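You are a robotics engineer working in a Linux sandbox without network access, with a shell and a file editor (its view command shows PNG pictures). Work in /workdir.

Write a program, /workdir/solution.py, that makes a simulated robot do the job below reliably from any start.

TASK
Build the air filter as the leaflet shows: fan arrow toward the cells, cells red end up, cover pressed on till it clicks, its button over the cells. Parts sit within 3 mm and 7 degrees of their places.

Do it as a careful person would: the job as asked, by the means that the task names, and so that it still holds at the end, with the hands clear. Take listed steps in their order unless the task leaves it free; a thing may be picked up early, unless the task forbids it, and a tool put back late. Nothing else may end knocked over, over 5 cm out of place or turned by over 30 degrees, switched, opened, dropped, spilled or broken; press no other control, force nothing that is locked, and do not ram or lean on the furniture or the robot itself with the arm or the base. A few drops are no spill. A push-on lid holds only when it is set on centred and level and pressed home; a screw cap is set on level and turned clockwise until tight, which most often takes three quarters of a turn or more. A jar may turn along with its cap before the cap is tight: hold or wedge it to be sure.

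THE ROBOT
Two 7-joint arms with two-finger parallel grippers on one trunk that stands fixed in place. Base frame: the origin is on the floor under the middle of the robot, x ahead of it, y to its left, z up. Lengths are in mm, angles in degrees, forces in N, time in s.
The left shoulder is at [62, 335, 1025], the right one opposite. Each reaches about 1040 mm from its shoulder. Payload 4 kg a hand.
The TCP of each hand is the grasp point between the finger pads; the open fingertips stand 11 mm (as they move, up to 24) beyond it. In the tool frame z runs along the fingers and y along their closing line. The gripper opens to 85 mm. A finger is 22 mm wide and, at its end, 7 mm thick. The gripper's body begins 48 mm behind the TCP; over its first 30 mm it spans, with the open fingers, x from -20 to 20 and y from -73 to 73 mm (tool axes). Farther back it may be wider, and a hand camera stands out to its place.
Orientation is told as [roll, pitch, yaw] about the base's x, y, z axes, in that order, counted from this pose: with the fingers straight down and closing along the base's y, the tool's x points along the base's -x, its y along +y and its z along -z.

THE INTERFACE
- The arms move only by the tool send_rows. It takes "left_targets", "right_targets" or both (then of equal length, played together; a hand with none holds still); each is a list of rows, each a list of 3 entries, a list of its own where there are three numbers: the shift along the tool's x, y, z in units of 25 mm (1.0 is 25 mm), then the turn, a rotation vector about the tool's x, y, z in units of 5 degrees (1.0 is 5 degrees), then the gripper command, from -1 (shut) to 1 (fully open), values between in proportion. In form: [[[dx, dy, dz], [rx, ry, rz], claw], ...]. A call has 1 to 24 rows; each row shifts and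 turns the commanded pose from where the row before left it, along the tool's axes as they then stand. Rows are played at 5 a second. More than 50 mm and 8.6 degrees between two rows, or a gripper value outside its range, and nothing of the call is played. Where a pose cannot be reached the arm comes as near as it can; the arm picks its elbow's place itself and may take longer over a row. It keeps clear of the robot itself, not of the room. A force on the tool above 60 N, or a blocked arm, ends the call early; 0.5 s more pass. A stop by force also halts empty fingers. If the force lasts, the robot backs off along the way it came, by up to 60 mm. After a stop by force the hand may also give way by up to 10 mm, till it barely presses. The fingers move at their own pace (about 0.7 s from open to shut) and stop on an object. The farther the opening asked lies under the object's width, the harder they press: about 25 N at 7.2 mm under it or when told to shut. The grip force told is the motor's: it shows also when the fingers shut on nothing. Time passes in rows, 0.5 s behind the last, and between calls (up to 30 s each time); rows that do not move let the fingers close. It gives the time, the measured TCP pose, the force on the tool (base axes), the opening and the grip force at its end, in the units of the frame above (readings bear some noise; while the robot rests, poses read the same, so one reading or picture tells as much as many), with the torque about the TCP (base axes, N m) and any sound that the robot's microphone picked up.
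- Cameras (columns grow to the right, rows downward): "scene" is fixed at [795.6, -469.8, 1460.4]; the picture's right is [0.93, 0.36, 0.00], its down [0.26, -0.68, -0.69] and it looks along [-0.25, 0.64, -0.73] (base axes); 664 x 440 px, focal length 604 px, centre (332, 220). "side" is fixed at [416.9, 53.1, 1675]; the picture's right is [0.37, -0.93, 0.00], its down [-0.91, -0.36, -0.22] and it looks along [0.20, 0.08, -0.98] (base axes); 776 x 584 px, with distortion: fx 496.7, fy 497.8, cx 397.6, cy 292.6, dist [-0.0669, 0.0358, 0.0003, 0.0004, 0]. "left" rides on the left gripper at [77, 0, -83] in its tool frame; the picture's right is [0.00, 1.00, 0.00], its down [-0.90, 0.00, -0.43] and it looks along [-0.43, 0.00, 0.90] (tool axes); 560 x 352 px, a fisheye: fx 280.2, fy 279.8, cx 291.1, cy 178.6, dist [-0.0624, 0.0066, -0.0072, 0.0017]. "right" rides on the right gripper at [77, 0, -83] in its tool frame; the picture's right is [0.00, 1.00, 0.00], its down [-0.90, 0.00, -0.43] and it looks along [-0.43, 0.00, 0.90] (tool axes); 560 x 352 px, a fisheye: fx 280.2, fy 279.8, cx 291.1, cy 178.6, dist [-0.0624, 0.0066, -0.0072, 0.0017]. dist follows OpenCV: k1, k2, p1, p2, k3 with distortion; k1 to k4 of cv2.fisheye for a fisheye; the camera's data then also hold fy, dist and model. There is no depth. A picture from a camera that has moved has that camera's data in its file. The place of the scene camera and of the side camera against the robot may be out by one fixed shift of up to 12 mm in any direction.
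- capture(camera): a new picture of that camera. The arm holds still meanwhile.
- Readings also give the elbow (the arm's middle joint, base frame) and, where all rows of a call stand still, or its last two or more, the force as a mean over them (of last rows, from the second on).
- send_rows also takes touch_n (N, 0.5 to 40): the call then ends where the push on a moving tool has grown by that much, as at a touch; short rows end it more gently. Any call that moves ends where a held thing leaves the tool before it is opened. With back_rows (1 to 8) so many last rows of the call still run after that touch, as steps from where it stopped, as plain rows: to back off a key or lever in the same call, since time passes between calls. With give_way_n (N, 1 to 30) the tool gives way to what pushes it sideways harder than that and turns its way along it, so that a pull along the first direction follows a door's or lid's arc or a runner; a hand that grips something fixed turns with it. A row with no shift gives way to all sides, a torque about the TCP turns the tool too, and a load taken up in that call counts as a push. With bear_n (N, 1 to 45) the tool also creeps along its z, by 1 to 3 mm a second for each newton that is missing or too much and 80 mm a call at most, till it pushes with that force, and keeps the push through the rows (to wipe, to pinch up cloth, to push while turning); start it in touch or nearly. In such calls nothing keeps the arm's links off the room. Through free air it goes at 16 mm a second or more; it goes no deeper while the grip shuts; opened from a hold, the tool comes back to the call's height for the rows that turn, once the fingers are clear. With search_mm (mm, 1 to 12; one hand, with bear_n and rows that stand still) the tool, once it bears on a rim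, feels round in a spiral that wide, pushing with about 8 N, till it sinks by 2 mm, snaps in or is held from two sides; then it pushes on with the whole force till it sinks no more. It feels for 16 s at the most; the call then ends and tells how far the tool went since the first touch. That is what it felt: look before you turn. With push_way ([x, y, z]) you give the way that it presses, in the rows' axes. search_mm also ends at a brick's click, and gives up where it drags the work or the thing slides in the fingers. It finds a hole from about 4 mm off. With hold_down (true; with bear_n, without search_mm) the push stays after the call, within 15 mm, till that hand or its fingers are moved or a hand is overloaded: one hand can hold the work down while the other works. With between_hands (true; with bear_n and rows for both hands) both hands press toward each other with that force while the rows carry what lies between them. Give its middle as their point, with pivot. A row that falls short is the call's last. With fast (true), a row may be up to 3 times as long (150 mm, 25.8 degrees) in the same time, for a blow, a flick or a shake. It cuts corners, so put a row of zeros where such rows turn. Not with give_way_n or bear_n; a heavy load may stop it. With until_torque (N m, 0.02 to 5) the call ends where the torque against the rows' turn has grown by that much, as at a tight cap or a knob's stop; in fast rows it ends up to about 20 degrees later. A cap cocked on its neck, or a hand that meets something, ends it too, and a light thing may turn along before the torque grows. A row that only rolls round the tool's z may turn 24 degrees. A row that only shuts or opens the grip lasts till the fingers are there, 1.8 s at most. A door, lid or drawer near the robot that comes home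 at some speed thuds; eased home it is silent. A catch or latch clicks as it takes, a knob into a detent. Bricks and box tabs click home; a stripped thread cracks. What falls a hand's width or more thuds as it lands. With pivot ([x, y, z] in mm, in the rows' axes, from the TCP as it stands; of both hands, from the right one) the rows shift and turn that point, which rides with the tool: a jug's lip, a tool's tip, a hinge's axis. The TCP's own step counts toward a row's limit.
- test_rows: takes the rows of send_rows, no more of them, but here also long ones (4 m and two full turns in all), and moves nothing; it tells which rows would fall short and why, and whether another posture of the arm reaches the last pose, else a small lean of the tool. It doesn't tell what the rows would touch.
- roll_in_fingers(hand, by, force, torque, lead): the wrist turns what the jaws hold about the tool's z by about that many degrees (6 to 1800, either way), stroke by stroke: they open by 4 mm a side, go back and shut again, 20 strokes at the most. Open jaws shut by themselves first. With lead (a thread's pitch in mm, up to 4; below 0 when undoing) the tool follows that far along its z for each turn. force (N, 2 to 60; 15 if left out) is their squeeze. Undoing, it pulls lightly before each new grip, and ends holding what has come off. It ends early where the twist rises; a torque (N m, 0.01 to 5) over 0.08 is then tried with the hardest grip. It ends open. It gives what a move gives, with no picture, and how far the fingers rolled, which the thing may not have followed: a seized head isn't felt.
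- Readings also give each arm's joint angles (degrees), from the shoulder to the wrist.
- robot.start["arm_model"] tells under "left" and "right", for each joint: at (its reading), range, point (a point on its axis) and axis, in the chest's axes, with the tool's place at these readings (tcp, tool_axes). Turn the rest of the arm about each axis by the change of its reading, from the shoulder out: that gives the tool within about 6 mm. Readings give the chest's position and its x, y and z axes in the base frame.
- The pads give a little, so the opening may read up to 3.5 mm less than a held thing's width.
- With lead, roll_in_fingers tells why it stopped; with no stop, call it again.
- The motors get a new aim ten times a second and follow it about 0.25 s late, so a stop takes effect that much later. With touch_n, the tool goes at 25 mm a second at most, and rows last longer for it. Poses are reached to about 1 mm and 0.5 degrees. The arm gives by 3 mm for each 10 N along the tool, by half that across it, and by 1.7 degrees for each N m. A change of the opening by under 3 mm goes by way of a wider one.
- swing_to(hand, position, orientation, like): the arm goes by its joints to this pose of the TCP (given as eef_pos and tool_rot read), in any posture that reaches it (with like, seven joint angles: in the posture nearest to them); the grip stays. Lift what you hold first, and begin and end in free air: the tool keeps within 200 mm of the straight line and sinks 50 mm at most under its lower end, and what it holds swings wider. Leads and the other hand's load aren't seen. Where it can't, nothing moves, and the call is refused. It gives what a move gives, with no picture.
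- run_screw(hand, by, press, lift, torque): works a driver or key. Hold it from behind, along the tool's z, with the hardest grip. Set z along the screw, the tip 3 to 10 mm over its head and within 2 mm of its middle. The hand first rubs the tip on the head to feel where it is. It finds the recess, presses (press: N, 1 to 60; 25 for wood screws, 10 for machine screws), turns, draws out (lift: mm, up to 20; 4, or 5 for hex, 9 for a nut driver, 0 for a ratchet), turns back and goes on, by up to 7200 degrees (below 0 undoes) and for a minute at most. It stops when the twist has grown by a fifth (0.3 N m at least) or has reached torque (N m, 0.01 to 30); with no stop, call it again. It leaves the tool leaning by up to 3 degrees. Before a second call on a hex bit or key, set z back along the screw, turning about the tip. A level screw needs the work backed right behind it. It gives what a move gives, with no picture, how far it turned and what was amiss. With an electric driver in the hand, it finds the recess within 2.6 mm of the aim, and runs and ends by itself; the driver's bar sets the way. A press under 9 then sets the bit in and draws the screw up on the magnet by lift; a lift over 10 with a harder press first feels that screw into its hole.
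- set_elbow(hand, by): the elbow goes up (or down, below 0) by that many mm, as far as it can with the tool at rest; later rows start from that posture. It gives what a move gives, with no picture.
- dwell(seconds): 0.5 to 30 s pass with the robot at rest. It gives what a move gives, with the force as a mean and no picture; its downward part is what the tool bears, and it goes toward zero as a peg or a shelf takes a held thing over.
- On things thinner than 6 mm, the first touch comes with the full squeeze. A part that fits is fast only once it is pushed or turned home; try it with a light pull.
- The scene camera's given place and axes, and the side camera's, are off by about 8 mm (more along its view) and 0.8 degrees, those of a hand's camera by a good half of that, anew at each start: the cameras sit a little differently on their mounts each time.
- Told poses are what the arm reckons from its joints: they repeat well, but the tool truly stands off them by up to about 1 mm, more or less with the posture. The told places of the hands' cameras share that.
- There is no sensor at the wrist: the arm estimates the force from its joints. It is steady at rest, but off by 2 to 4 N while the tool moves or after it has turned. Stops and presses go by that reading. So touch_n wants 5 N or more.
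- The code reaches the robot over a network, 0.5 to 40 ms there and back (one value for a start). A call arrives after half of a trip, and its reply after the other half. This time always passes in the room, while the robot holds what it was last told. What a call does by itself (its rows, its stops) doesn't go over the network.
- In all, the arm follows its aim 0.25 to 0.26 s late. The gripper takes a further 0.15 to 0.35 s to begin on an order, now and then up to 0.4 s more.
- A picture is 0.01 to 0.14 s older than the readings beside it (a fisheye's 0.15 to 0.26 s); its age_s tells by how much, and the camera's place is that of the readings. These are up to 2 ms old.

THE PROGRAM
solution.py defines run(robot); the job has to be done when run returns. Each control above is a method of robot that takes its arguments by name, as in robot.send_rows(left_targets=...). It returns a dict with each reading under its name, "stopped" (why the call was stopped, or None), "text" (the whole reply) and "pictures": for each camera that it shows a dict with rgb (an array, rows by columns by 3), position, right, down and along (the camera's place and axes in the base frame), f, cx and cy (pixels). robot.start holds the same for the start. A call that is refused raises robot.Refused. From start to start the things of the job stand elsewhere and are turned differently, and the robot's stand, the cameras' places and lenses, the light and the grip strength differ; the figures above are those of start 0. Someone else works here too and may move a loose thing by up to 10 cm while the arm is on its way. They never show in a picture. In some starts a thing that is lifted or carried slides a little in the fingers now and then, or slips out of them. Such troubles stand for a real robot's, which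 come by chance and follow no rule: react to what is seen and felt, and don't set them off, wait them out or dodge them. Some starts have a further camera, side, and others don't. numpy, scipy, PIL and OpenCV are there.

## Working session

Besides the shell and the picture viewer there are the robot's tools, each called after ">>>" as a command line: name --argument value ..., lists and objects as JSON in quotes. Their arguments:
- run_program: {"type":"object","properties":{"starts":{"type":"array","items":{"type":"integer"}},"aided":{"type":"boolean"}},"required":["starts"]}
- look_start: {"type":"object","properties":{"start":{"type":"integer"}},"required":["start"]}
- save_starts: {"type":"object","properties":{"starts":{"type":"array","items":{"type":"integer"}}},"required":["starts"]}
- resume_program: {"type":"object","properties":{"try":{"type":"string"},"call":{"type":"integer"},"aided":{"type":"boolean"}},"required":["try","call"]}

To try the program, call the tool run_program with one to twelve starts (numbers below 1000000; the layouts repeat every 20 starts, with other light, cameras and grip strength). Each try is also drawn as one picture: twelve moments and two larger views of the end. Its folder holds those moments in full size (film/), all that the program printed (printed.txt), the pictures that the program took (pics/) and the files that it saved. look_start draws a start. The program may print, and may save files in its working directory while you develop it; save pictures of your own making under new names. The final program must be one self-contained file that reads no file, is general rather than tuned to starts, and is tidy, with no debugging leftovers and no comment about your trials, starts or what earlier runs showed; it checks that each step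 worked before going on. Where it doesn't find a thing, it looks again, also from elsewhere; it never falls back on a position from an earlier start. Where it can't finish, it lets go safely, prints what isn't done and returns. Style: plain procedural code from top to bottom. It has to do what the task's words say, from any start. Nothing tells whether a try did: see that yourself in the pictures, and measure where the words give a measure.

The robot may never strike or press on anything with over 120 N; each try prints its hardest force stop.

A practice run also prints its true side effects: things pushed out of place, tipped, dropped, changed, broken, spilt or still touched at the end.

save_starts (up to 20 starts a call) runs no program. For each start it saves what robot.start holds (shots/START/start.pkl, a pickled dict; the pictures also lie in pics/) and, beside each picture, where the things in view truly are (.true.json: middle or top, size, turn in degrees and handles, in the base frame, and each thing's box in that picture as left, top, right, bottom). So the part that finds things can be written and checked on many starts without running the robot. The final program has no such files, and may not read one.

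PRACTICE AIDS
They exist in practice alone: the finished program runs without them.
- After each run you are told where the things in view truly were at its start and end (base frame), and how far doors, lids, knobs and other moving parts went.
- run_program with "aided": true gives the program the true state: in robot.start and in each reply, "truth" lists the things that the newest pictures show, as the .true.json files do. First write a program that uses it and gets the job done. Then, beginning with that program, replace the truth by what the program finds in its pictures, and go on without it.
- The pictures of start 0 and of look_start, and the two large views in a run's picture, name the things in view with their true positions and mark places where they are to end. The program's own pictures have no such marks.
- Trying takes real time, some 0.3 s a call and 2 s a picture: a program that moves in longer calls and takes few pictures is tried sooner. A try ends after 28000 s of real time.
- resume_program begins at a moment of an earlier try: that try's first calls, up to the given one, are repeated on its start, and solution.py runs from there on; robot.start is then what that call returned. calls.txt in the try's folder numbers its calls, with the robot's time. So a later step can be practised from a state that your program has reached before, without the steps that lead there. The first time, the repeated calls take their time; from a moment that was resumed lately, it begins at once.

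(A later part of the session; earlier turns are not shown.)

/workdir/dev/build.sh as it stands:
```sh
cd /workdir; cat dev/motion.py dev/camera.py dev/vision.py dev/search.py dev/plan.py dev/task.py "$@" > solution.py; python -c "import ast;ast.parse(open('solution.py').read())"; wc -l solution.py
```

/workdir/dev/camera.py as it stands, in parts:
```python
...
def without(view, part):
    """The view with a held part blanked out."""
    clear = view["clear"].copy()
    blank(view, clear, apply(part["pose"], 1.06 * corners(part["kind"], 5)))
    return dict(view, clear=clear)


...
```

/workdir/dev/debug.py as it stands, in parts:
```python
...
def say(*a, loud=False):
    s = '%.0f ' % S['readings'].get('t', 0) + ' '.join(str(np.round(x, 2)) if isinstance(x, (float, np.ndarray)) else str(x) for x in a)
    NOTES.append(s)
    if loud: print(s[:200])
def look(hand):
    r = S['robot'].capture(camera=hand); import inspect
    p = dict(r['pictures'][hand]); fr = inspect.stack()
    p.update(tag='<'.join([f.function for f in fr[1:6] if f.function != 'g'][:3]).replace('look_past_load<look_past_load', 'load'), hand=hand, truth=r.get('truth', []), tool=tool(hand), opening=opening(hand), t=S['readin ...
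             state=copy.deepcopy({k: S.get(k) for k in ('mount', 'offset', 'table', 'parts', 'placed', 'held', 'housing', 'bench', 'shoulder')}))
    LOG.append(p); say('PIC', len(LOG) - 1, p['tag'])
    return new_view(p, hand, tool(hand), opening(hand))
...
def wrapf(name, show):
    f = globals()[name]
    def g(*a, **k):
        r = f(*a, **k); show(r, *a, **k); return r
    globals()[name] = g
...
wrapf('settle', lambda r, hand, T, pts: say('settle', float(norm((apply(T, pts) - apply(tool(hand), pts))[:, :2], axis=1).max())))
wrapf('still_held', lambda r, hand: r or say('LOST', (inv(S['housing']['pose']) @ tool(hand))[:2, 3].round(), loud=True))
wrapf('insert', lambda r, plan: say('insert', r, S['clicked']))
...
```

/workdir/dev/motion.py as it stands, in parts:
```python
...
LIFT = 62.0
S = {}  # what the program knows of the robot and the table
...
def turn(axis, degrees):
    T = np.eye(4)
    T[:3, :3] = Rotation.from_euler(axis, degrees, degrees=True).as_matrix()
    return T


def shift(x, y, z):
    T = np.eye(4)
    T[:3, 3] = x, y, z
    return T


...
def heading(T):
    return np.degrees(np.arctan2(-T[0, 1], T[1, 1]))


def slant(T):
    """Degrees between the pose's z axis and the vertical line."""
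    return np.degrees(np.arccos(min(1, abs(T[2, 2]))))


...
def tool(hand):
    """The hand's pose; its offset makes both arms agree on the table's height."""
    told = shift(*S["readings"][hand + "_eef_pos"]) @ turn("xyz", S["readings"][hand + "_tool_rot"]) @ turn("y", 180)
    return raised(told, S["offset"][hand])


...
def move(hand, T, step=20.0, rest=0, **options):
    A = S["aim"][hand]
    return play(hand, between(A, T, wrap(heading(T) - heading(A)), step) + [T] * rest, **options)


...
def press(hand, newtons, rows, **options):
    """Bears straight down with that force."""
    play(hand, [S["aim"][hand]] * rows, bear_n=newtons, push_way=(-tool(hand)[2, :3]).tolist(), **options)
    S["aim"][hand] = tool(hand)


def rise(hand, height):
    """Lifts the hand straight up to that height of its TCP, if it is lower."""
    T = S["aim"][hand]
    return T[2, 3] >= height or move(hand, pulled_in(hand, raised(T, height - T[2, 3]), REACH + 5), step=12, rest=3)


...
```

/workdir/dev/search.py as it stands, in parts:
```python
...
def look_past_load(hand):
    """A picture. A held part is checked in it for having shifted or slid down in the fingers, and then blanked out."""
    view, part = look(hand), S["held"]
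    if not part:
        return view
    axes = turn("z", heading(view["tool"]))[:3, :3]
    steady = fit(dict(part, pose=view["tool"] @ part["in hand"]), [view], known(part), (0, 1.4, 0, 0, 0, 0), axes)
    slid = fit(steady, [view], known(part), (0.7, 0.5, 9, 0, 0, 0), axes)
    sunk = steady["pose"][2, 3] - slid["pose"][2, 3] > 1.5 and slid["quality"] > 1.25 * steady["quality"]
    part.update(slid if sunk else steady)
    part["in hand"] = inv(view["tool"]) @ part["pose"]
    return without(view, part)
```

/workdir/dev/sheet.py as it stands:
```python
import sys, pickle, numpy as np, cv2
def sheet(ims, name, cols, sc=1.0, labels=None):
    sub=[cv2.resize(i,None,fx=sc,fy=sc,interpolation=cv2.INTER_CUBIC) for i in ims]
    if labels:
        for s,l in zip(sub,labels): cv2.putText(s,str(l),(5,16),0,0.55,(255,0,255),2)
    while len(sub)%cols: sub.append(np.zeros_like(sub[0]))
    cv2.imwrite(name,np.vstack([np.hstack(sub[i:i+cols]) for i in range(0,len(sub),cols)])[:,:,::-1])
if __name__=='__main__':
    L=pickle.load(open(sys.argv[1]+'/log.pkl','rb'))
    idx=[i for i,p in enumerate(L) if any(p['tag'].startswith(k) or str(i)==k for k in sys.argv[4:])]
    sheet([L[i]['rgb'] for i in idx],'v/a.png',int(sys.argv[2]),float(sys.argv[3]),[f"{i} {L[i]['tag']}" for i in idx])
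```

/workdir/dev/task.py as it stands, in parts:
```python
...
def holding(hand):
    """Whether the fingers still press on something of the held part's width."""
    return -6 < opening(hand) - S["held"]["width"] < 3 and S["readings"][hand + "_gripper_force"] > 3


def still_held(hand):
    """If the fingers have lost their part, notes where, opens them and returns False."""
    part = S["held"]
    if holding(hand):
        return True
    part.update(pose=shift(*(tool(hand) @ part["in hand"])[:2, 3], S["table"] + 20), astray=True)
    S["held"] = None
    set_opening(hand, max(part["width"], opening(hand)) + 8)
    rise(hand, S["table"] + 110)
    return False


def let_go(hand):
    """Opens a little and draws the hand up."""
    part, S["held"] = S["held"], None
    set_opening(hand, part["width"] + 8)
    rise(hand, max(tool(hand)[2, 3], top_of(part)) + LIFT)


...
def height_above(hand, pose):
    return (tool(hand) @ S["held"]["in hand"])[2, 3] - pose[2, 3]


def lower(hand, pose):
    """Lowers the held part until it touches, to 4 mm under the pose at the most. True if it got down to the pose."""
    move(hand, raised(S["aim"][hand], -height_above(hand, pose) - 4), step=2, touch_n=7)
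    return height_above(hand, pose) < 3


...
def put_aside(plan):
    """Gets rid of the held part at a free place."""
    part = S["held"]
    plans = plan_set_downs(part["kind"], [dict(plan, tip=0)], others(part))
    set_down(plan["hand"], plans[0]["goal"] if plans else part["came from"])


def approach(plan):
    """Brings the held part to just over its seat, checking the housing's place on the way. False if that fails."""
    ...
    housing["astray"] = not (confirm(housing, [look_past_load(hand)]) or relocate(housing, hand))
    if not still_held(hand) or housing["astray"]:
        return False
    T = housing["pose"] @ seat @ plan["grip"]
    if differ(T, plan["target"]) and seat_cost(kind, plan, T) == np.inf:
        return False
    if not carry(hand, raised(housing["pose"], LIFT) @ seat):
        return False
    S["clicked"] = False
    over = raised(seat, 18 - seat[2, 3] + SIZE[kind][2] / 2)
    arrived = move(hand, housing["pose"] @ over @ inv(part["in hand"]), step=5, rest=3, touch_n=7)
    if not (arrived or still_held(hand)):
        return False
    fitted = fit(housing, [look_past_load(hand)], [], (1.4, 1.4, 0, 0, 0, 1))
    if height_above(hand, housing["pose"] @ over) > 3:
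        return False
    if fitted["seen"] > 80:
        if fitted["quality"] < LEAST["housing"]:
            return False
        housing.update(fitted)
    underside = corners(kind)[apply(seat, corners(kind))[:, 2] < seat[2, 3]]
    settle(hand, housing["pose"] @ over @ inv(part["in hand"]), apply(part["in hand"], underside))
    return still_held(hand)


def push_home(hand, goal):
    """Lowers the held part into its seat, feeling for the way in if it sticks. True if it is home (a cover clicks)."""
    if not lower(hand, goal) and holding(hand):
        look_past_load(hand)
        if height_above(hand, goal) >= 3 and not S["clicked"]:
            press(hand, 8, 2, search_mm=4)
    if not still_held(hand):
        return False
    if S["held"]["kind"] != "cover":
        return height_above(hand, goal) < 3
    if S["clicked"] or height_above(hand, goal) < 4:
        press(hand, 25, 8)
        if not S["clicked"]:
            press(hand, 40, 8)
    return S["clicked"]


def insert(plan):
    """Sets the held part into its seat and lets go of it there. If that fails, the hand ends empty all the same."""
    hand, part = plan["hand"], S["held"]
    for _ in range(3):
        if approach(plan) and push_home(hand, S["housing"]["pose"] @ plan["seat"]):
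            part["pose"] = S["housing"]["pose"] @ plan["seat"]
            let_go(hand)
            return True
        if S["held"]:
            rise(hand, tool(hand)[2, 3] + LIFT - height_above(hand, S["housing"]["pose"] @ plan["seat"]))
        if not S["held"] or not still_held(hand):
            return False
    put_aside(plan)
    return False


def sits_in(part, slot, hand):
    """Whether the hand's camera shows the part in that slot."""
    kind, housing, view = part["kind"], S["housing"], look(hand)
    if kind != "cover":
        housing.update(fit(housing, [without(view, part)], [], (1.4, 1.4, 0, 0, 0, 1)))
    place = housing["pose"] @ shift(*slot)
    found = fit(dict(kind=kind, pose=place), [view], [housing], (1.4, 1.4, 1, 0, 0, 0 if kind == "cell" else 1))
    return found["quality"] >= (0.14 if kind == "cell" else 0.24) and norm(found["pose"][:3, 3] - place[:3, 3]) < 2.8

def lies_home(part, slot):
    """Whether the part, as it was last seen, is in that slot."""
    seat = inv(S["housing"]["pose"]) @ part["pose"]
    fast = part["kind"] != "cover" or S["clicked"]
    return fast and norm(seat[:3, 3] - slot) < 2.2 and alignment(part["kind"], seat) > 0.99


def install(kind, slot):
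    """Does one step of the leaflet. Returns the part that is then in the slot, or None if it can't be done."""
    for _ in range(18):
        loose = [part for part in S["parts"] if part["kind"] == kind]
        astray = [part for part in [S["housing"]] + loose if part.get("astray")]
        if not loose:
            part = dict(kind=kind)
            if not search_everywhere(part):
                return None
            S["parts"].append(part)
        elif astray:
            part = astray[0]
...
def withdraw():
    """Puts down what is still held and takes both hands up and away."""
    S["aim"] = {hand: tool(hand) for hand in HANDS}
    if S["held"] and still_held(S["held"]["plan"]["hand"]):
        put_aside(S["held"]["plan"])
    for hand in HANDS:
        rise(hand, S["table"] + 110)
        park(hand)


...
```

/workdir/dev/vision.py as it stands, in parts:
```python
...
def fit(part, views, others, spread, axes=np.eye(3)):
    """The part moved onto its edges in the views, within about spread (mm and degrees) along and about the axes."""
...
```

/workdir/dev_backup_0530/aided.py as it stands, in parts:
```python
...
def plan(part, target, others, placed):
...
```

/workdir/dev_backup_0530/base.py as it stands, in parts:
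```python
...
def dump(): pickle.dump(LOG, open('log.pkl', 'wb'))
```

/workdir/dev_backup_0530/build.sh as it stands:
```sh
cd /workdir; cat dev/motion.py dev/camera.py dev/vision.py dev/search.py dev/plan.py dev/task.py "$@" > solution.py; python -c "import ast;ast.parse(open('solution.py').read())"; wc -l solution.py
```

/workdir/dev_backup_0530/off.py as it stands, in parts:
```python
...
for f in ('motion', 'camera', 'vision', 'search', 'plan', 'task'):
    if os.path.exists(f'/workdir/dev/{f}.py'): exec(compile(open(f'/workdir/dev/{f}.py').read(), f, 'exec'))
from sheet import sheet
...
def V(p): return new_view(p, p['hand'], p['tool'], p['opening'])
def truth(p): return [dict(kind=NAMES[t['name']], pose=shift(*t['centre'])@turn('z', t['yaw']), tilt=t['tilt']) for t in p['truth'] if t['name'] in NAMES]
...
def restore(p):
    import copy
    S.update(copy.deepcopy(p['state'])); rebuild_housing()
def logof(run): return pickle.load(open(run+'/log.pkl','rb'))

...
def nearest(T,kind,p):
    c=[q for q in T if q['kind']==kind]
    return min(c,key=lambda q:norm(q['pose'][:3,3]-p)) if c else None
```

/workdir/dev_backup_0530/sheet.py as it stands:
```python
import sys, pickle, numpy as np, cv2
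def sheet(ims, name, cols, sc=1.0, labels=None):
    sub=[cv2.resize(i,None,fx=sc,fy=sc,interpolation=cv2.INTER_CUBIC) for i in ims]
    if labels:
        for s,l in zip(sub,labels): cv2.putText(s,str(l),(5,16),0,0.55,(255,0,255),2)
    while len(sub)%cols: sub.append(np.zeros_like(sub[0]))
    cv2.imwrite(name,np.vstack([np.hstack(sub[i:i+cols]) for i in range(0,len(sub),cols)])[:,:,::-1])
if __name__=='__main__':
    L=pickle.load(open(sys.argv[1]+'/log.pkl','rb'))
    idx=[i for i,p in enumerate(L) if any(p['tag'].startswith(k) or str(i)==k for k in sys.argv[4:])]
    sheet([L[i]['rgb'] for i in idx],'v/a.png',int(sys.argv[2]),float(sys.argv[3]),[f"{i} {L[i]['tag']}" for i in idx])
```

View /workdir/v/a.png

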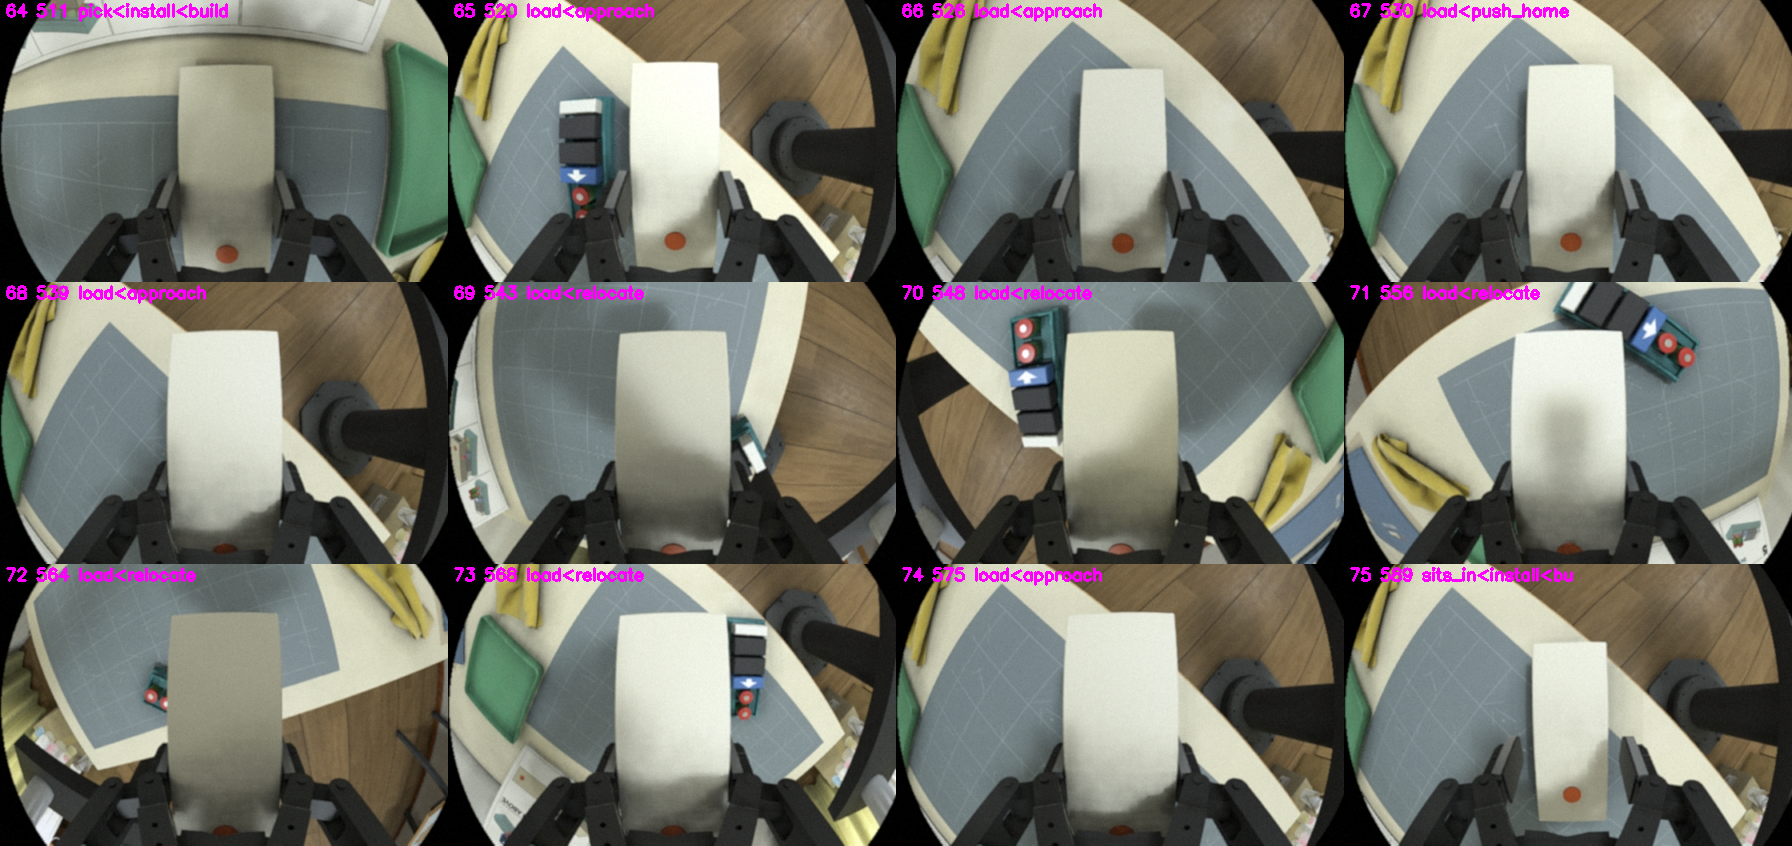

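```bash
cd /workdir && cat > dev/t46.py <<'EOF'
exec(open('dev/off.py').read())
import collections
rows=collections.defaultdict(list); cases=[]
for run in sorted(glob.glob('runs/01[5679]_*')+glob.glob('runs/02[12]_*')):
    if not os.path.exists(run+'/log.pkl'): continue
    L=logof(run); N=open(run+'/notes.txt').read().splitlines()
    for j,l in enumerate(N):
        w=l.split()
        if len(w)>2 and w[1]=='inhand':
            i=int(N[j-1].split()[2]); p=L[i]; held=p['state']['held']; kind=held['kind']
            q=float(l.split(']')[1].split()[0])
            guess=p['tool']@held['in hand']
            t=nearest(truth(p),kind,guess[:3,3])
            if t is None: continue
            if not -6<p['opening']-held['width']<3: continue
            e=np.array(l.split('err [')[1].split(']')[0].split(),float)
            pre=t['pose'][:3,3]-guess[:3,3]
            rows[kind].append((q,norm(e[:2]),e[2],pre[2],t['tilt'],p['tag']))
            cases.append((run,i,kind,pre,t['tilt'],q,e))
for k,R in rows.items():
    q=np.array([r[0] for r in R]); good=np.array([abs(r[3])<2.5 and r[4]<3 for r in R])
    print(k,len(R),'steady n',good.sum(),'q pct',np.percentile(q[good],[0,2,10,50]).round(2))
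for c in cases:
    if abs(c[3][2])>=2.5 and abs(c[3][2])<30 or 3<=c[4]<20 : print(c[0][5:],c[1],c[2],'moved',c[3].round(1),'tilt',c[4],'q',c[5],'err',c[6])
pickle.dump(cases,open('/tmp/cases.pkl','wb'))
EOF
python dev/t46.py; echo; grep -h "press" runs/01[5679]_*/notes.txt runs/02[12]_*/notes.txt | awk '{print $3,$4}' | sort | uniq -c
```

```text
dust filter 97 steady n 94 q pct [0.06 0.14 0.19 0.36]
carbon block 203 steady n 191 q pct [0.21 0.26 0.32 0.54]
fan 96 steady n 89 q pct [0.12 0.14 0.19 0.51]
cell 189 steady n 181 q pct [0.2  0.23 0.33 0.68]
cover 108 steady n 93 q pct [0.19 0.27 0.39 0.61]
015_start40 35 dust filter moved [ 0.1 -0.5 -4.3] tilt 0 q 0.48 err [ 0.5 -0.2  1.4]
015_start40 41 carbon block moved [ 0.2 -0.9 -5.9] tilt 0 q 0.77 err [0.  0.2 0.1]
015_start40 52 fan moved [ 0.2 -1.3 -3.8] tilt 0 q 0.63 err [-0.   1.8  2.1]
015_start40 70 cover moved [-1.2 -0.  -5.1] tilt 0 q 0.77 err [0.2 1.1 1.6]
015_start43 37 fan moved [ 1.  -0.6 -7.8] tilt 0 q 0.39 err [-0.7  0.9 -0.4]
015_start43 60 cover moved [ 0.3 -1.  -5.1] tilt 0 q 0.78 err [ 0.3 -0.6  0.8]
015_start44 44 cell moved [-0.2  0.8 -2.4] tilt 3 q 0.72 err [ 0.1 -1.   0.3]
015_start44 45 cell moved [-0.   0.2 -0.5] tilt 4 q 0.67 err [-0.1 -0.   0.5]
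015_start44 46 cell moved [ 0.6  0.4 -0.3] tilt 3 q 0.62 err [-0.5 -0.5  0.3]
015_start56 38 fan moved [ 0.6  0.1 -3.2] tilt 0 q 0.68 err [-0.   0.4 -0. ]
015_start56 53 cover moved [ 0.3 -0.7 -8.1] tilt 0 q 0.78 err [-0.   0.4  1. ]
015_start57 29 carbon block moved [-0.5 -0.2 -2.5] tilt 0 q 0.29 err [0.7 0.1 2.5]
015_start57 35 carbon block moved [-0.4  0.2 -4.9] tilt 1 q 0.69 err [ 0.4  0.  -1.5]
019_start107 39 carbon block moved [-1.3 -0.3 -5.3] tilt 0 q 0.53 err [1.5 0.7 1.8]
021_start203 37 fan moved [ 0.3 -0.1 -2.6] tilt 0 q 0.76 err [-0.6  1.3 -0.8]
021_start205 22 dust filter moved [-0.5  0.7 -6.2] tilt 0 q 0.35 err [ 1.1 -0.4 -0.4]
021_start205 28 carbon block moved [-0.1  0.3 -3.8] tilt 0 q 0.35 err [-0.1 -0.4  3.8]
021_start205 29 carbon block moved [ 0.6  0.4 -4. ] tilt 0 q 0.72 err [-0.3 -0.7  0.6]
021_start209 22 dust filter moved [ 0.1  0.4 -3.9] tilt 0 q 0.5 err [ 0.8 -0.8  0.5]
021_start210 28 carbon block moved [-1.1  1.3 -3.6] tilt 0 q 0.61 err [ 0.9 -1.5  2. ]
021_start211 32 carbon block moved [ 1.1 -0.5 -2.9] tilt 0 q 0.81 err [-0.3  0.9  2.9]
022_start212 32 carbon block moved [-0.5  2.  -4.2] tilt 0 q 0.69 err [ 1.1 -1.2  0.4]
022_start214 52 cover moved [ 0.1 -0.8 -4.3] tilt 0 q 0.72 err [0.  1.4 0.5]
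022_start217 58 cover moved [-0.2 -0.2 -5. ] tilt 0 q 0.71 err [-0.5  1.2 -0.8]
022_start219 33 carbon block moved [-0.8  0.  -5. ] tilt 0 q 0.66 err [ 1.5 -0.1  0.7]
022_start219 55 cell moved [-0.7 -0.4 -0.8] tilt 3 q 0.59 err [1.  0.2 0.8]
022_start219 58 cell moved [ 0.1  0.  -5. ] tilt 6 q 0.35 err [-0.  -0.3 -0.6]
022_start219 59 cell moved [-0.8  1.   0.5] tilt 7 q 0.49 err [ 0.9 -2.1 -0.5]
022_start219 60 cell moved [-0.1  2.4  1. ] tilt 7 q 0.55 err [ 0.1 -2.2 -1. ]
022_start320 28 carbon block moved [-0.3 -1.2 -8.1] tilt 0 q 0.71 err [ 0.6  0.2 -0.4]
022_start320 65 cover moved [-0.3 -5.4 -9.7] tilt 0 q 0.09 err [1.  5.4 9.7]
022_start320 66 cover moved [ -1.4  -3.6 -10.9] tilt 9 q 0.3 err [1.1 2.9 5.4]
022_start320 67 cover moved [-1.2 -3.7 -5. ] tilt 3 q 0.35 err [ 0.3  2.6 -3. ]
022_start320 68 cover moved [ 0.5 -1.1 36.7] tilt 4 q 0.05 err [ -0.5   1.1 -36.7]
022_start320 74 cover moved [-0.7 -0.4 35.6] tilt 3 q 0.06 err [  0.5   0.4 -40.5]
022_start362 48 fan moved [ 0.7  0.5 -3.6] tilt 0 q 0.63 err [-0.2 -0.  -0.1]
022_start383 39 fan moved [ 1.1  0.7 -5.4] tilt 0 q 0.72 err [-1.  -0.6  1.8]

      2 25 False
     43 25 True
      1 40 False
      1 40 True
     37 8 False
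      4 8 True
```

```bash
cd /workdir && cat > dev/t47.py <<'EOF'
exec(open('dev/off.py').read())
out=[]
for run in sorted(glob.glob('runs/01[1-9]_*')+glob.glob('runs/02[12]_*')):
    if not os.path.exists(run+'/log.pkl'): continue
    L=logof(run); prev=None
    for i,p in enumerate(L):
        held=p['state'].get('held') if 'state' in p else None
        if not held or not -6<p['opening']-held['width']<3: prev=None; continue
        t=nearest(truth(p),held['kind'],(p['tool']@held['in hand'])[:3,3])
        if t is None: continue
        cur=(inv(p['tool'])@t['pose'])[:3,3]
        if prev is not None and 'load' in p['tag'][:5]:
            d=cur-prev
            if 2.5<norm(d)<25 and slant(p['tool'])>5:
                print(run[5:],i,held['kind'],p['tag'][5:14],'lean %.0f'%slant(p['tool']),'in tool',d.round(1),'gravity in tool',(-p['tool'][2,:3]).round(2),'tilt',t['tilt'])
        prev=cur
EOF
python dev/t47.py; grep "plan cover" runs/022_start320/notes.txt
```

```text
013_start5 50 carbon block set_down lean 50 in tool [0.  0.4 3.3] gravity in tool [ 0.76 -0.    0.65] tilt 0
013_start5 90 fan set_down lean 50 in tool [-0.7 -0.1  2.7] gravity in tool [-0.77  0.    0.64] tilt 93
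014_start15 27 dust filter set_down lean 60 in tool [-3.2 -0.2  5.1] gravity in tool [-0.87 -0.    0.5 ] tilt 1
014_start15 91 cover set_down lean 30 in tool [1.9 0.  4.2] gravity in tool [-0.5  -0.    0.87] tilt 2
015_start44 44 cell approach lean 6 in tool [-0.5 -0.   3. ] gravity in tool [-0.1  0.   1. ] tilt 3
022_start212 32 carbon block approach lean 6 in tool [-2.  -0.2  5.1] gravity in tool [ 0.1  -0.01  0.99] tilt 0
022_start320 65 cover approach lean 24 in tool [ 0.2 -0.2 11.1] gravity in tool [-0.41 -0.    0.91] tilt 0
492 plan cover ('left', False, 45, 24)
```

```bash
cd /workdir && for f in runs/01[1-9]_*/notes.txt runs/02[12]_*/notes.txt; do grep -v holding $f | awk -v f=$f '/stop stopped.*force on the tool/{l=$0; getline; if ($0 ~ /load<approach/) {print f, substr(l,1,30); getline; print "   ",$0; getline; print "   ",$0}}'; done
python - <<'EOF'
def sub(f, old, new, n=1):
    path=f'dev/{f}.py'
    s=open(path).read()
    assert s.count(old)==n,(path,old,s.count(old))
    open(path,'w').write(s.replace(old,new))
sub('search','''    axes = turn("z", heading(view["tool"]))[:3, :3]
''','''    axes = view["tool"][:3, :3]
''')
sub('search','''    sunk = steady["pose"][2, 3] - slid["pose"][2, 3] > 1.5 and slid["quality"] > 1.25 * steady["quality"]
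''','''    sunk = (slid["pose"] - steady["pose"])[:3, 3] @ axes[:, 2] > 1.5 and slid["quality"] > 1.25 * steady["quality"]
''')
sub('search','shifted or slid down in the fingers','shifted or slid along the fingers')
EOF
cat > dev/t48.py <<'EOF'
exec(open('dev/off.py').read())
import collections, multiprocessing
cv2.setNumThreads(1)
def one(run):
    global look
    L=logof(run); out=[]
    for i,p in enumerate(L):
        held=p['state'].get('held')
        if not held or not p['tag'].startswith('load') or not -6<p['opening']-held['width']<3: continue
        restore(p); look=lambda hand: V(p)
        before=S['held']['in hand'][:3,3].copy()
        t=nearest(truth(p),held['kind'],(p['tool']@held['in hand'])[:3,3])
        if t is None: continue
        look_past_load(p['hand']); true=(inv(p['tool'])@t['pose'])[:3,3]
        out.append((run[5:],i,held['kind'],slant(p['tool']),true-before,S['held']['in hand'][:3,3]-before,S['held']['quality'],t['tilt']))
    return out
runs=[r for r in sorted(glob.glob('runs/01[5679]_*')+glob.glob('runs/02[12]_*')) if os.path.exists(r+'/log.pkl')]
with multiprocessing.Pool(2) as pool: R=sum(pool.map(one,runs),[])
print(len(R))
for r in R:
    e=r[5]-r[4]
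    if abs(r[4][2])<30 and (abs(e[2])>2.6 or r[3]>10 and (abs(r[4][2])>2.5 or abs(r[5][2])>1.4)): print(r[0],r[1],r[2],'lean %.0f'%r[3],'true',r[4].round(1),'est',r[5].round(1),'q %.2f'%r[6],'tilt',r[7])
EOF
python dev/t48.py
```

```text
runs/012_start2/notes.txt 367 stop stopped in row 8 (lef
    367 inhand [-0.43  0.21 30.11] 0.74 err [-0.2 -0.2  1. ] tilt 0
    373 settle 1.03
runs/012_start2/notes.txt 490 stop stopped in row 8 (lef
    490 inhand [ 0.24  0.1  29.81] 0.8 err [-0.7 -0.2  1.2] tilt 0
    495 settle 0.91
runs/012_start2/notes.txt 610 stop stopped in row 8 (lef
    610 inhand [-0.08  0.14 30.71] 0.8 err [-0.9  0.2  0.2] tilt 0
    615 settle 0.58
runs/012_start2/notes.txt 779 stop stopped in row 9 (lef
    779 inhand [ 3.000e-02 -3.000e-02  3.051e+01] 0.7 err [-0.2 -0.1  1. ] tilt 2
    785 settle 0.89
runs/012_start5/notes.txt 435 stop stopped in row 5 (lef
    435 inhand [ 3.59 -0.19 28.27] 0.52 err [ 0.6 -0.6  0.3] tilt 3
    440 stop stopped in row 2 (left hand): the arm was blocked; the commanded pose is now the measured one [641.4  21.8 817. ]
runs/012_start5/notes.txt 469 stop stopped in row 8 (lef
    469 inhand [ 3.59 -1.22 28.28] 0.28 err [ 0.9 -0.6 -3. ] tilt 10
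    474 settle 1.24
runs/012_start5/notes.txt 590 stop stopped in row 7 (lef
    590 inhand [ 2.73  0.24 29.22] 0.51 err [ 0.5 -0.3  0.1] tilt 0
    595 stop stopped in row 2 (left hand): the arm was blocked; the commanded pose is now the measured one [647.5  27.  820.4]
runs/012_start5/notes.txt 623 stop stopped in row 8 (lef
    623 inhand [ 2.73  0.39 29.21] 0.4 err [ 0.1 -0.9 -0.4] tilt 1
    630 stop stopped in row 2 (left hand): the arm was blocked; the commanded pose is now the measured one [647.1  27.2 816.5]
runs/012_start5/notes.txt 656 stop stopped in row 8 (lef
    656 inhand [ 2.73  0.37 29.21] 0.45 err [ 0.7 -1.  -4.4] tilt 1
    662 settle 2.61
runs/012_start5/notes.txt 744 stop stopped in row 6 (lef
    744 inhand [ 3.43  0.65 28.34] 0.62 err [ 0.4 -0.6  0.6] tilt 1
    749 stop stopped in row 2 (left hand): the arm was blocked; the commanded pose is now the measured one [648.9  26.3 820.1]
runs/012_start5/notes.txt 777 stop stopped in row 8 (lef
    777 inhand [ 3.43  0.32 28.34] 0.47 err [ 0.3 -0.5 -0. ] tilt 1
    782 stop stopped in row 2 (left hand): the arm was blocked; the commanded pose is now the measured one [648.7  26.4 820. ]
runs/012_start5/notes.txt 810 stop stopped in row 7 (lef
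    810 inhand [ 3.43  0.39 28.34] 0.4 err [ 0.6 -0.6 -0.1] tilt 1
    810 settle 0.27
runs/012_start5/notes.txt 857 stop stopped in row 7 (lef
    857 inhand [ 3.38  0.55 28.53] 0.56 err [ 0.1 -1.1  0.6] tilt 0
    863 settle 4.59
runs/012_start8/notes.txt 622 stop stopped in row 10 (le
    622 inhand [ 0.29 -0.26 16.36] 0.18 err [ 0.2 -0.3 -0.4] tilt 180
    627 settle 2.04
runs/014_start5/notes.txt 586 stop stopped in row 4 (lef
    586 inhand [1.000e-02 8.200e-01 3.012e+01] 0.61 err [-0.4  0.1 -0.1] tilt 1
    586 APPROACH failed
runs/014_start5/notes.txt 593 stop stopped in row 4 (lef
    593 inhand [1.000e-02 5.700e-01 3.012e+01] 0.57 err [-0.9  0.4 -0.2] tilt 0
    593 APPROACH failed
runs/014_start5/notes.txt 600 stop stopped in row 4 (lef
    600 inhand [1.000e-02 8.200e-01 3.012e+01] 0.56 err [-0.9 -0.1 -0.2] tilt 1
    600 APPROACH failed
runs/014_start5/notes.txt 634 stop stopped in row 5 (lef
    634 inhand [ 0.33  0.97 30.72] 0.7 err [-0.4 -0.6 -0.3] tilt 1
    634 APPROACH failed
runs/014_start5/notes.txt 641 stop stopped in row 5 (lef
    641 inhand [ 0.33  0.59 30.72] 0.74 err [-0.6 -0.8 -0.2] tilt 0
    641 APPROACH failed
runs/014_start5/notes.txt 648 stop stopped in row 5 (lef
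    648 inhand [ 0.33  0.96 30.72] 0.73 err [-0.4 -0.7 -0.3] tilt 0
    648 APPROACH failed
runs/014_start5/notes.txt 684 stop stopped in row 5 (lef
    684 inhand [ 0.36  0.69 30.72] 0.72 err [-0.1 -0.2 -0. ] tilt 0
    684 APPROACH failed
runs/014_start5/notes.txt 691 stop stopped in row 5 (lef
    691 inhand [ 0.36  0.59 30.72] 0.65 err [-0.1 -1.  -0. ] tilt 0
    691 APPROACH failed
runs/014_start5/notes.txt 698 stop stopped in row 4 (lef
    698 inhand [ 0.36  0.82 30.73] 0.48 err [-0.3 -1.1 -0.1] tilt 0
    698 APPROACH failed
runs/014_start5/notes.txt 738 stop stopped in row 4 (lef
    738 inhand [-0.31  0.54 29.93] 0.66 err [-0.2 -0.2 -0. ] tilt 0
    738 APPROACH failed
runs/014_start5/notes.txt 745 stop stopped in row 5 (lef
    745 inhand [-0.31  0.61 29.93] 0.72 err [ 0.3 -0.  -0.1] tilt 0
    745 APPROACH failed
runs/014_start5/notes.txt 752 stop stopped in row 4 (lef
    752 inhand [-0.31  0.4  29.93] 0.73 err [-0.4 -0.1 -0.1] tilt 0
    752 APPROACH failed
runs/014_start5/notes.txt 787 stop stopped in row 5 (lef
    787 inhand [2.000e-02 5.600e-01 3.022e+01] 0.71 err [ 0.2 -0.2 -0.2] tilt 0
    787 APPROACH failed
runs/014_start5/notes.txt 794 stop stopped in row 5 (lef
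    794 inhand [2.000e-02 5.300e-01 3.022e+01] 0.71 err [ 0.6 -0.7 -0.1] tilt 1
    794 APPROACH failed
runs/014_start5/notes.txt 801 stop stopped in row 4 (lef
    801 inhand [2.000e-02 3.900e-01 3.022e+01] 0.66 err [0.2 0.2 0.1] tilt 1
    801 APPROACH failed
runs/014_start5/notes.txt 918 stop stopped in row 5 (lef
    918 inhand [ 0.39  0.86 31.22] 0.56 err [ 0.2 -0.8 -0.4] tilt 1
    918 APPROACH failed
runs/014_start5/notes.txt 925 stop stopped in row 5 (lef
    925 inhand [ 0.39  0.97 31.22] 0.54 err [ 0.  -0.9 -0.7] tilt 0
    925 APPROACH failed
runs/014_start5/notes.txt 932 stop stopped in row 4 (lef
    932 inhand [ 0.39  0.72 31.22] 0.48 err [-0.5 -1.2 -0.4] tilt 1
    932 APPROACH failed
runs/014_start5/notes.txt 1012 stop stopped in row 5 (le
    1012 inhand [ 0.05  0.63 29.92] 0.72 err [ 0.2 -0.2 -0.1] tilt 1
    1012 APPROACH failed
runs/014_start5/notes.txt 1019 stop stopped in row 4 (le
    1019 inhand [ 0.05  0.51 29.92] 0.77 err [ 0.3 -0.3 -0.1] tilt 1
    1019 APPROACH failed
runs/014_start5/notes.txt 1026 stop stopped in row 4 (le
    1026 inhand [ 0.05  0.42 29.92] 0.78 err [-0.   0.1 -0. ] tilt 1
    1026 APPROACH failed
runs/014_start5/notes.txt 1065 stop stopped in row 4 (le
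    1065 inhand [ 0.32  0.49 30.82] 0.68 err [-0.1 -0.5  0.1] tilt 0
    1065 APPROACH failed
runs/014_start5/notes.txt 1073 stop stopped in row 5 (le
    1073 inhand [ 0.32  0.75 30.82] 0.64 err [-0.5 -1.1 -0.3] tilt 0
    1073 APPROACH failed
runs/014_start5/notes.txt 1080 stop stopped in row 5 (le
    1080 inhand [ 0.32  0.61 30.82] 0.63 err [ 0.4 -0.5 -0.3] tilt 1
    1080 APPROACH failed
runs/014_start5/notes.txt 1114 stop stopped in row 4 (le
    1114 inhand [ 0.23  0.62 29.82] 0.61 err [ 0.2 -0.8 -0.4] tilt 0
    1114 APPROACH failed
runs/014_start5/notes.txt 1121 stop stopped in row 5 (le
    1121 inhand [ 0.23  1.15 29.82] 0.62 err [-0.1 -1.1 -0.3] tilt 0
    1121 APPROACH failed
runs/014_start5/notes.txt 1128 stop stopped in row 5 (le
    1128 inhand [ 0.23  1.05 29.82] 0.45 err [ 0.2 -1.6 -0.3] tilt 0
    1128 APPROACH failed
runs/014_start5/notes.txt 1162 stop stopped in row 5 (le
    1162 inhand [ 0.25  0.48 30.62] 0.73 err [ 0.2  0.2 -0.2] tilt 0
    1162 APPROACH failed
runs/014_start5/notes.txt 1169 stop stopped in row 5 (le
    1169 inhand [ 0.25  0.47 30.62] 0.7 err [-0.  -0.1 -0.2] tilt 0
    1169 APPROACH failed
runs/014_start5/notes.txt 1176 stop stopped in row 4 (le
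    1176 inhand [ 0.25  0.49 30.62] 0.76 err [ 0.1 -0.1 -0.1] tilt 0
    1176 APPROACH failed
runs/014_start5/notes.txt 1215 stop stopped in row 5 (le
    1215 inhand [ 0.52  0.49 29.92] 0.75 err [-0.3 -0.6 -0.3] tilt 1
    1215 APPROACH failed
runs/014_start5/notes.txt 1222 stop stopped in row 5 (le
    1222 inhand [ 0.52  0.67 29.92] 0.66 err [ 0.3 -0.7 -0.3] tilt 0
    1222 APPROACH failed
runs/014_start5/notes.txt 1229 stop stopped in row 4 (le
    1229 inhand [ 0.52  0.75 29.92] 0.75 err [-0.5 -0.4 -0.2] tilt 0
    1229 APPROACH failed
runs/022_start320/notes.txt 526 stop stopped in row 11 (le
    526 inhand [-1.68 -0.85 26.85] 0.3 err [1.1 2.9 5.4] tilt 9
    526 SLID cover [-1.61  0.31  5.38] 0.0 err [1.1 2.9 5.4] tilt 9
693
021_start205 28 carbon block lean 0 true [-0.3 -0.1  3.8] est [-0.   0.3 -0. ] q 0.35 tilt 0
021_start211 32 carbon block lean 12 true [-1.5  0.7  2.6] est [0.  0.9 0. ] q 0.81 tilt 0
022_start320 65 cover lean 24 true [ 1.   0.1 11.1] est [ 1.3  0.7 10.8] q 0.70 tilt 0
022_start320 66 cover lean 24 true [-1.1  1.4 11.5] est [-0.   0.2  0. ] q 0.07 tilt 9
022_start320 67 cover lean 24 true [1.4 1.1 6.1] est [1.8 1.1 5.8] q 0.72 tilt 3
```

```bash
cd /workdir && python - <<'EOF'
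def sub(f, old, new, n=1):
    path=f'dev/{f}.py'
    s=open(path).read()
    assert s.count(old)==n,(path,old,s.count(old))
    open(path,'w').write(s.replace(old,new))
sub('task','''    """If the fingers have lost their part, notes where, opens them and returns False."""
    part = S["held"]
    if holding(hand):
        return True
''','''    """Whether the hand holds a part. If it has just lost one, this notes where, opens the fingers and lifts them."""
    part = S["held"]
    if not part or holding(hand):
        return bool(part)
''')
sub('task','''    arrived = move(hand, housing["pose"] @ over @ inv(part["in hand"]), step=5, rest=3, touch_n=7)
    if not (arrived or still_held(hand)):
        return False
    fitted = fit(housing, [look_past_load(hand)], [], (1.4, 1.4, 0, 0, 0, 1))
    if height_above(hand, housing["pose"] @ over) > 3:
        return False
''','''    if not move(hand, housing["pose"] @ over @ inv(part["in hand"]), step=5, rest=3, touch_n=7):
        return False
    fitted = fit(housing, [look_past_load(hand)], [], (1.4, 1.4, 0, 0, 0, 1))
''')
s=open('dev/task.py').read()
a=s.index('def push_home'); b=s.index('def lies_home')
s=s[:a]+'''def push_home(hand, goal):
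    """Lowers the held part into its seat, feeling for the way in if it sticks. False if it doesn't get down."""
    cover = S["held"]["kind"] == "cover"
    if not lower(hand, goal) and holding(hand):
        look_past_load(hand)
        if (cover or height_above(hand, goal) >= 3) and not S["clicked"]:
            press(hand, 8, 2, search_mm=4)
    if not still_held(hand):
        return False
    if not cover:
        return height_above(hand, goal) < 3
    if height_above(hand, goal) >= 4 and not S["clicked"]:
        return False
    press(hand, 25, 8)
    if not S["clicked"]:
        press(hand, 40, 8)
    return True


def insert(plan):
    """Sets the held part into its seat and lets go of it there. If that fails, the hand ends empty all the same.

    A cover that has met something may have tilted in the fingers, so it gets one try for each grip.
    """
    hand, part = plan["hand"], S["held"]
    for _ in range(1 if part["kind"] == "cover" else 3):
        if approach(plan) and push_home(hand, S["housing"]["pose"] @ plan["seat"]):
            part["pose"] = S["housing"]["pose"] @ plan["seat"]
            let_go(hand)
            return True
        if still_held(hand):
            rise(hand, tool(hand)[2, 3] + LIFT - height_above(hand, S["housing"]["pose"] @ plan["seat"]))
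        if not still_held(hand):
            return False
    put_aside(plan)
    return False


def sits_in(part, slot, hand):
    """Whether the hand's camera shows the part in that slot; a cover must have clicked too."""
    kind, housing, view = part["kind"], S["housing"], look(hand)
    if kind != "cover":
        housing.update(fit(housing, [without(view, part)], [], (1.4, 1.4, 0, 0, 0, 1)))
    elif not S["clicked"]:
        return False
    place = housing["pose"] @ shift(*slot)
    found = fit(dict(kind=kind, pose=place), [view], [housing], (1.4, 1.4, 1, 0, 0, 0 if kind == "cell" else 1))
    return found["quality"] >= (0.14 if kind == "cell" else 0.24) and norm(found["pose"][:3, 3] - place[:3, 3]) < 2.8


'''+s[b:]
open('dev/task.py','w').write(s)
sub('task','''    for _ in range(18):
''','''    S["clicked"] = False
    for _ in range(18):
''')
sub('task','''    if S["held"] and still_held(S["held"]["plan"]["hand"]):''','''    if S["held"] and still_held(S["held"]["plan"]["hand"]):''')
s=open('dev/debug.py').read()
s=s.replace("wrapf('still_held', lambda r, hand: r or say('LOST', (inv(S['housing']['pose']) @ tool(hand))[:2, 3].round(), loud=True))",
"""_sh = still_held
def still_held(hand):
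    had = S['held']; r = _sh(hand)
    if had and not r: say('LOST', (inv(S['housing']['pose']) @ tool(hand))[:2, 3].round(), loud=True)
    return r""")
open('dev/debug.py','w').write(s)
open('dev/jam.py','w').write('''

# DEV ONLY: the first cover try is set on off-centre; even starts press it there, odd ones give up in the grip
_ph, _pr = push_home, press
def push_home(hand, goal):
    if S['held']['kind'] != 'cover' or S.get('jammed'): return _ph(hand, goal)
    S['jammed'] = True; mode = int(round(S['housing']['pose'][0, 3] / 7)) % 3
    d = S['housing']['pose'][:3, :3] @ np.array([(3, 0, 0), (0, 3, 0), (-3, 0, 0)][mode])
    move(hand, shift(*d) @ S['aim'][hand], rest=2)
    lower(hand, goal); say('JAM', mode, float(height_above(hand, goal)), loud=True)
    if mode == 2: return False
    press(hand, 25, 8)
    if not S['clicked']: press(hand, 40, 8)
    say('JAM pressed', S['clicked'], float(height_above(hand, goal)), loud=True)
    return True
''')
EOF
sh dev/build.sh dev/debug.py dev/jam.py
```

```text
1382 solution.py
```

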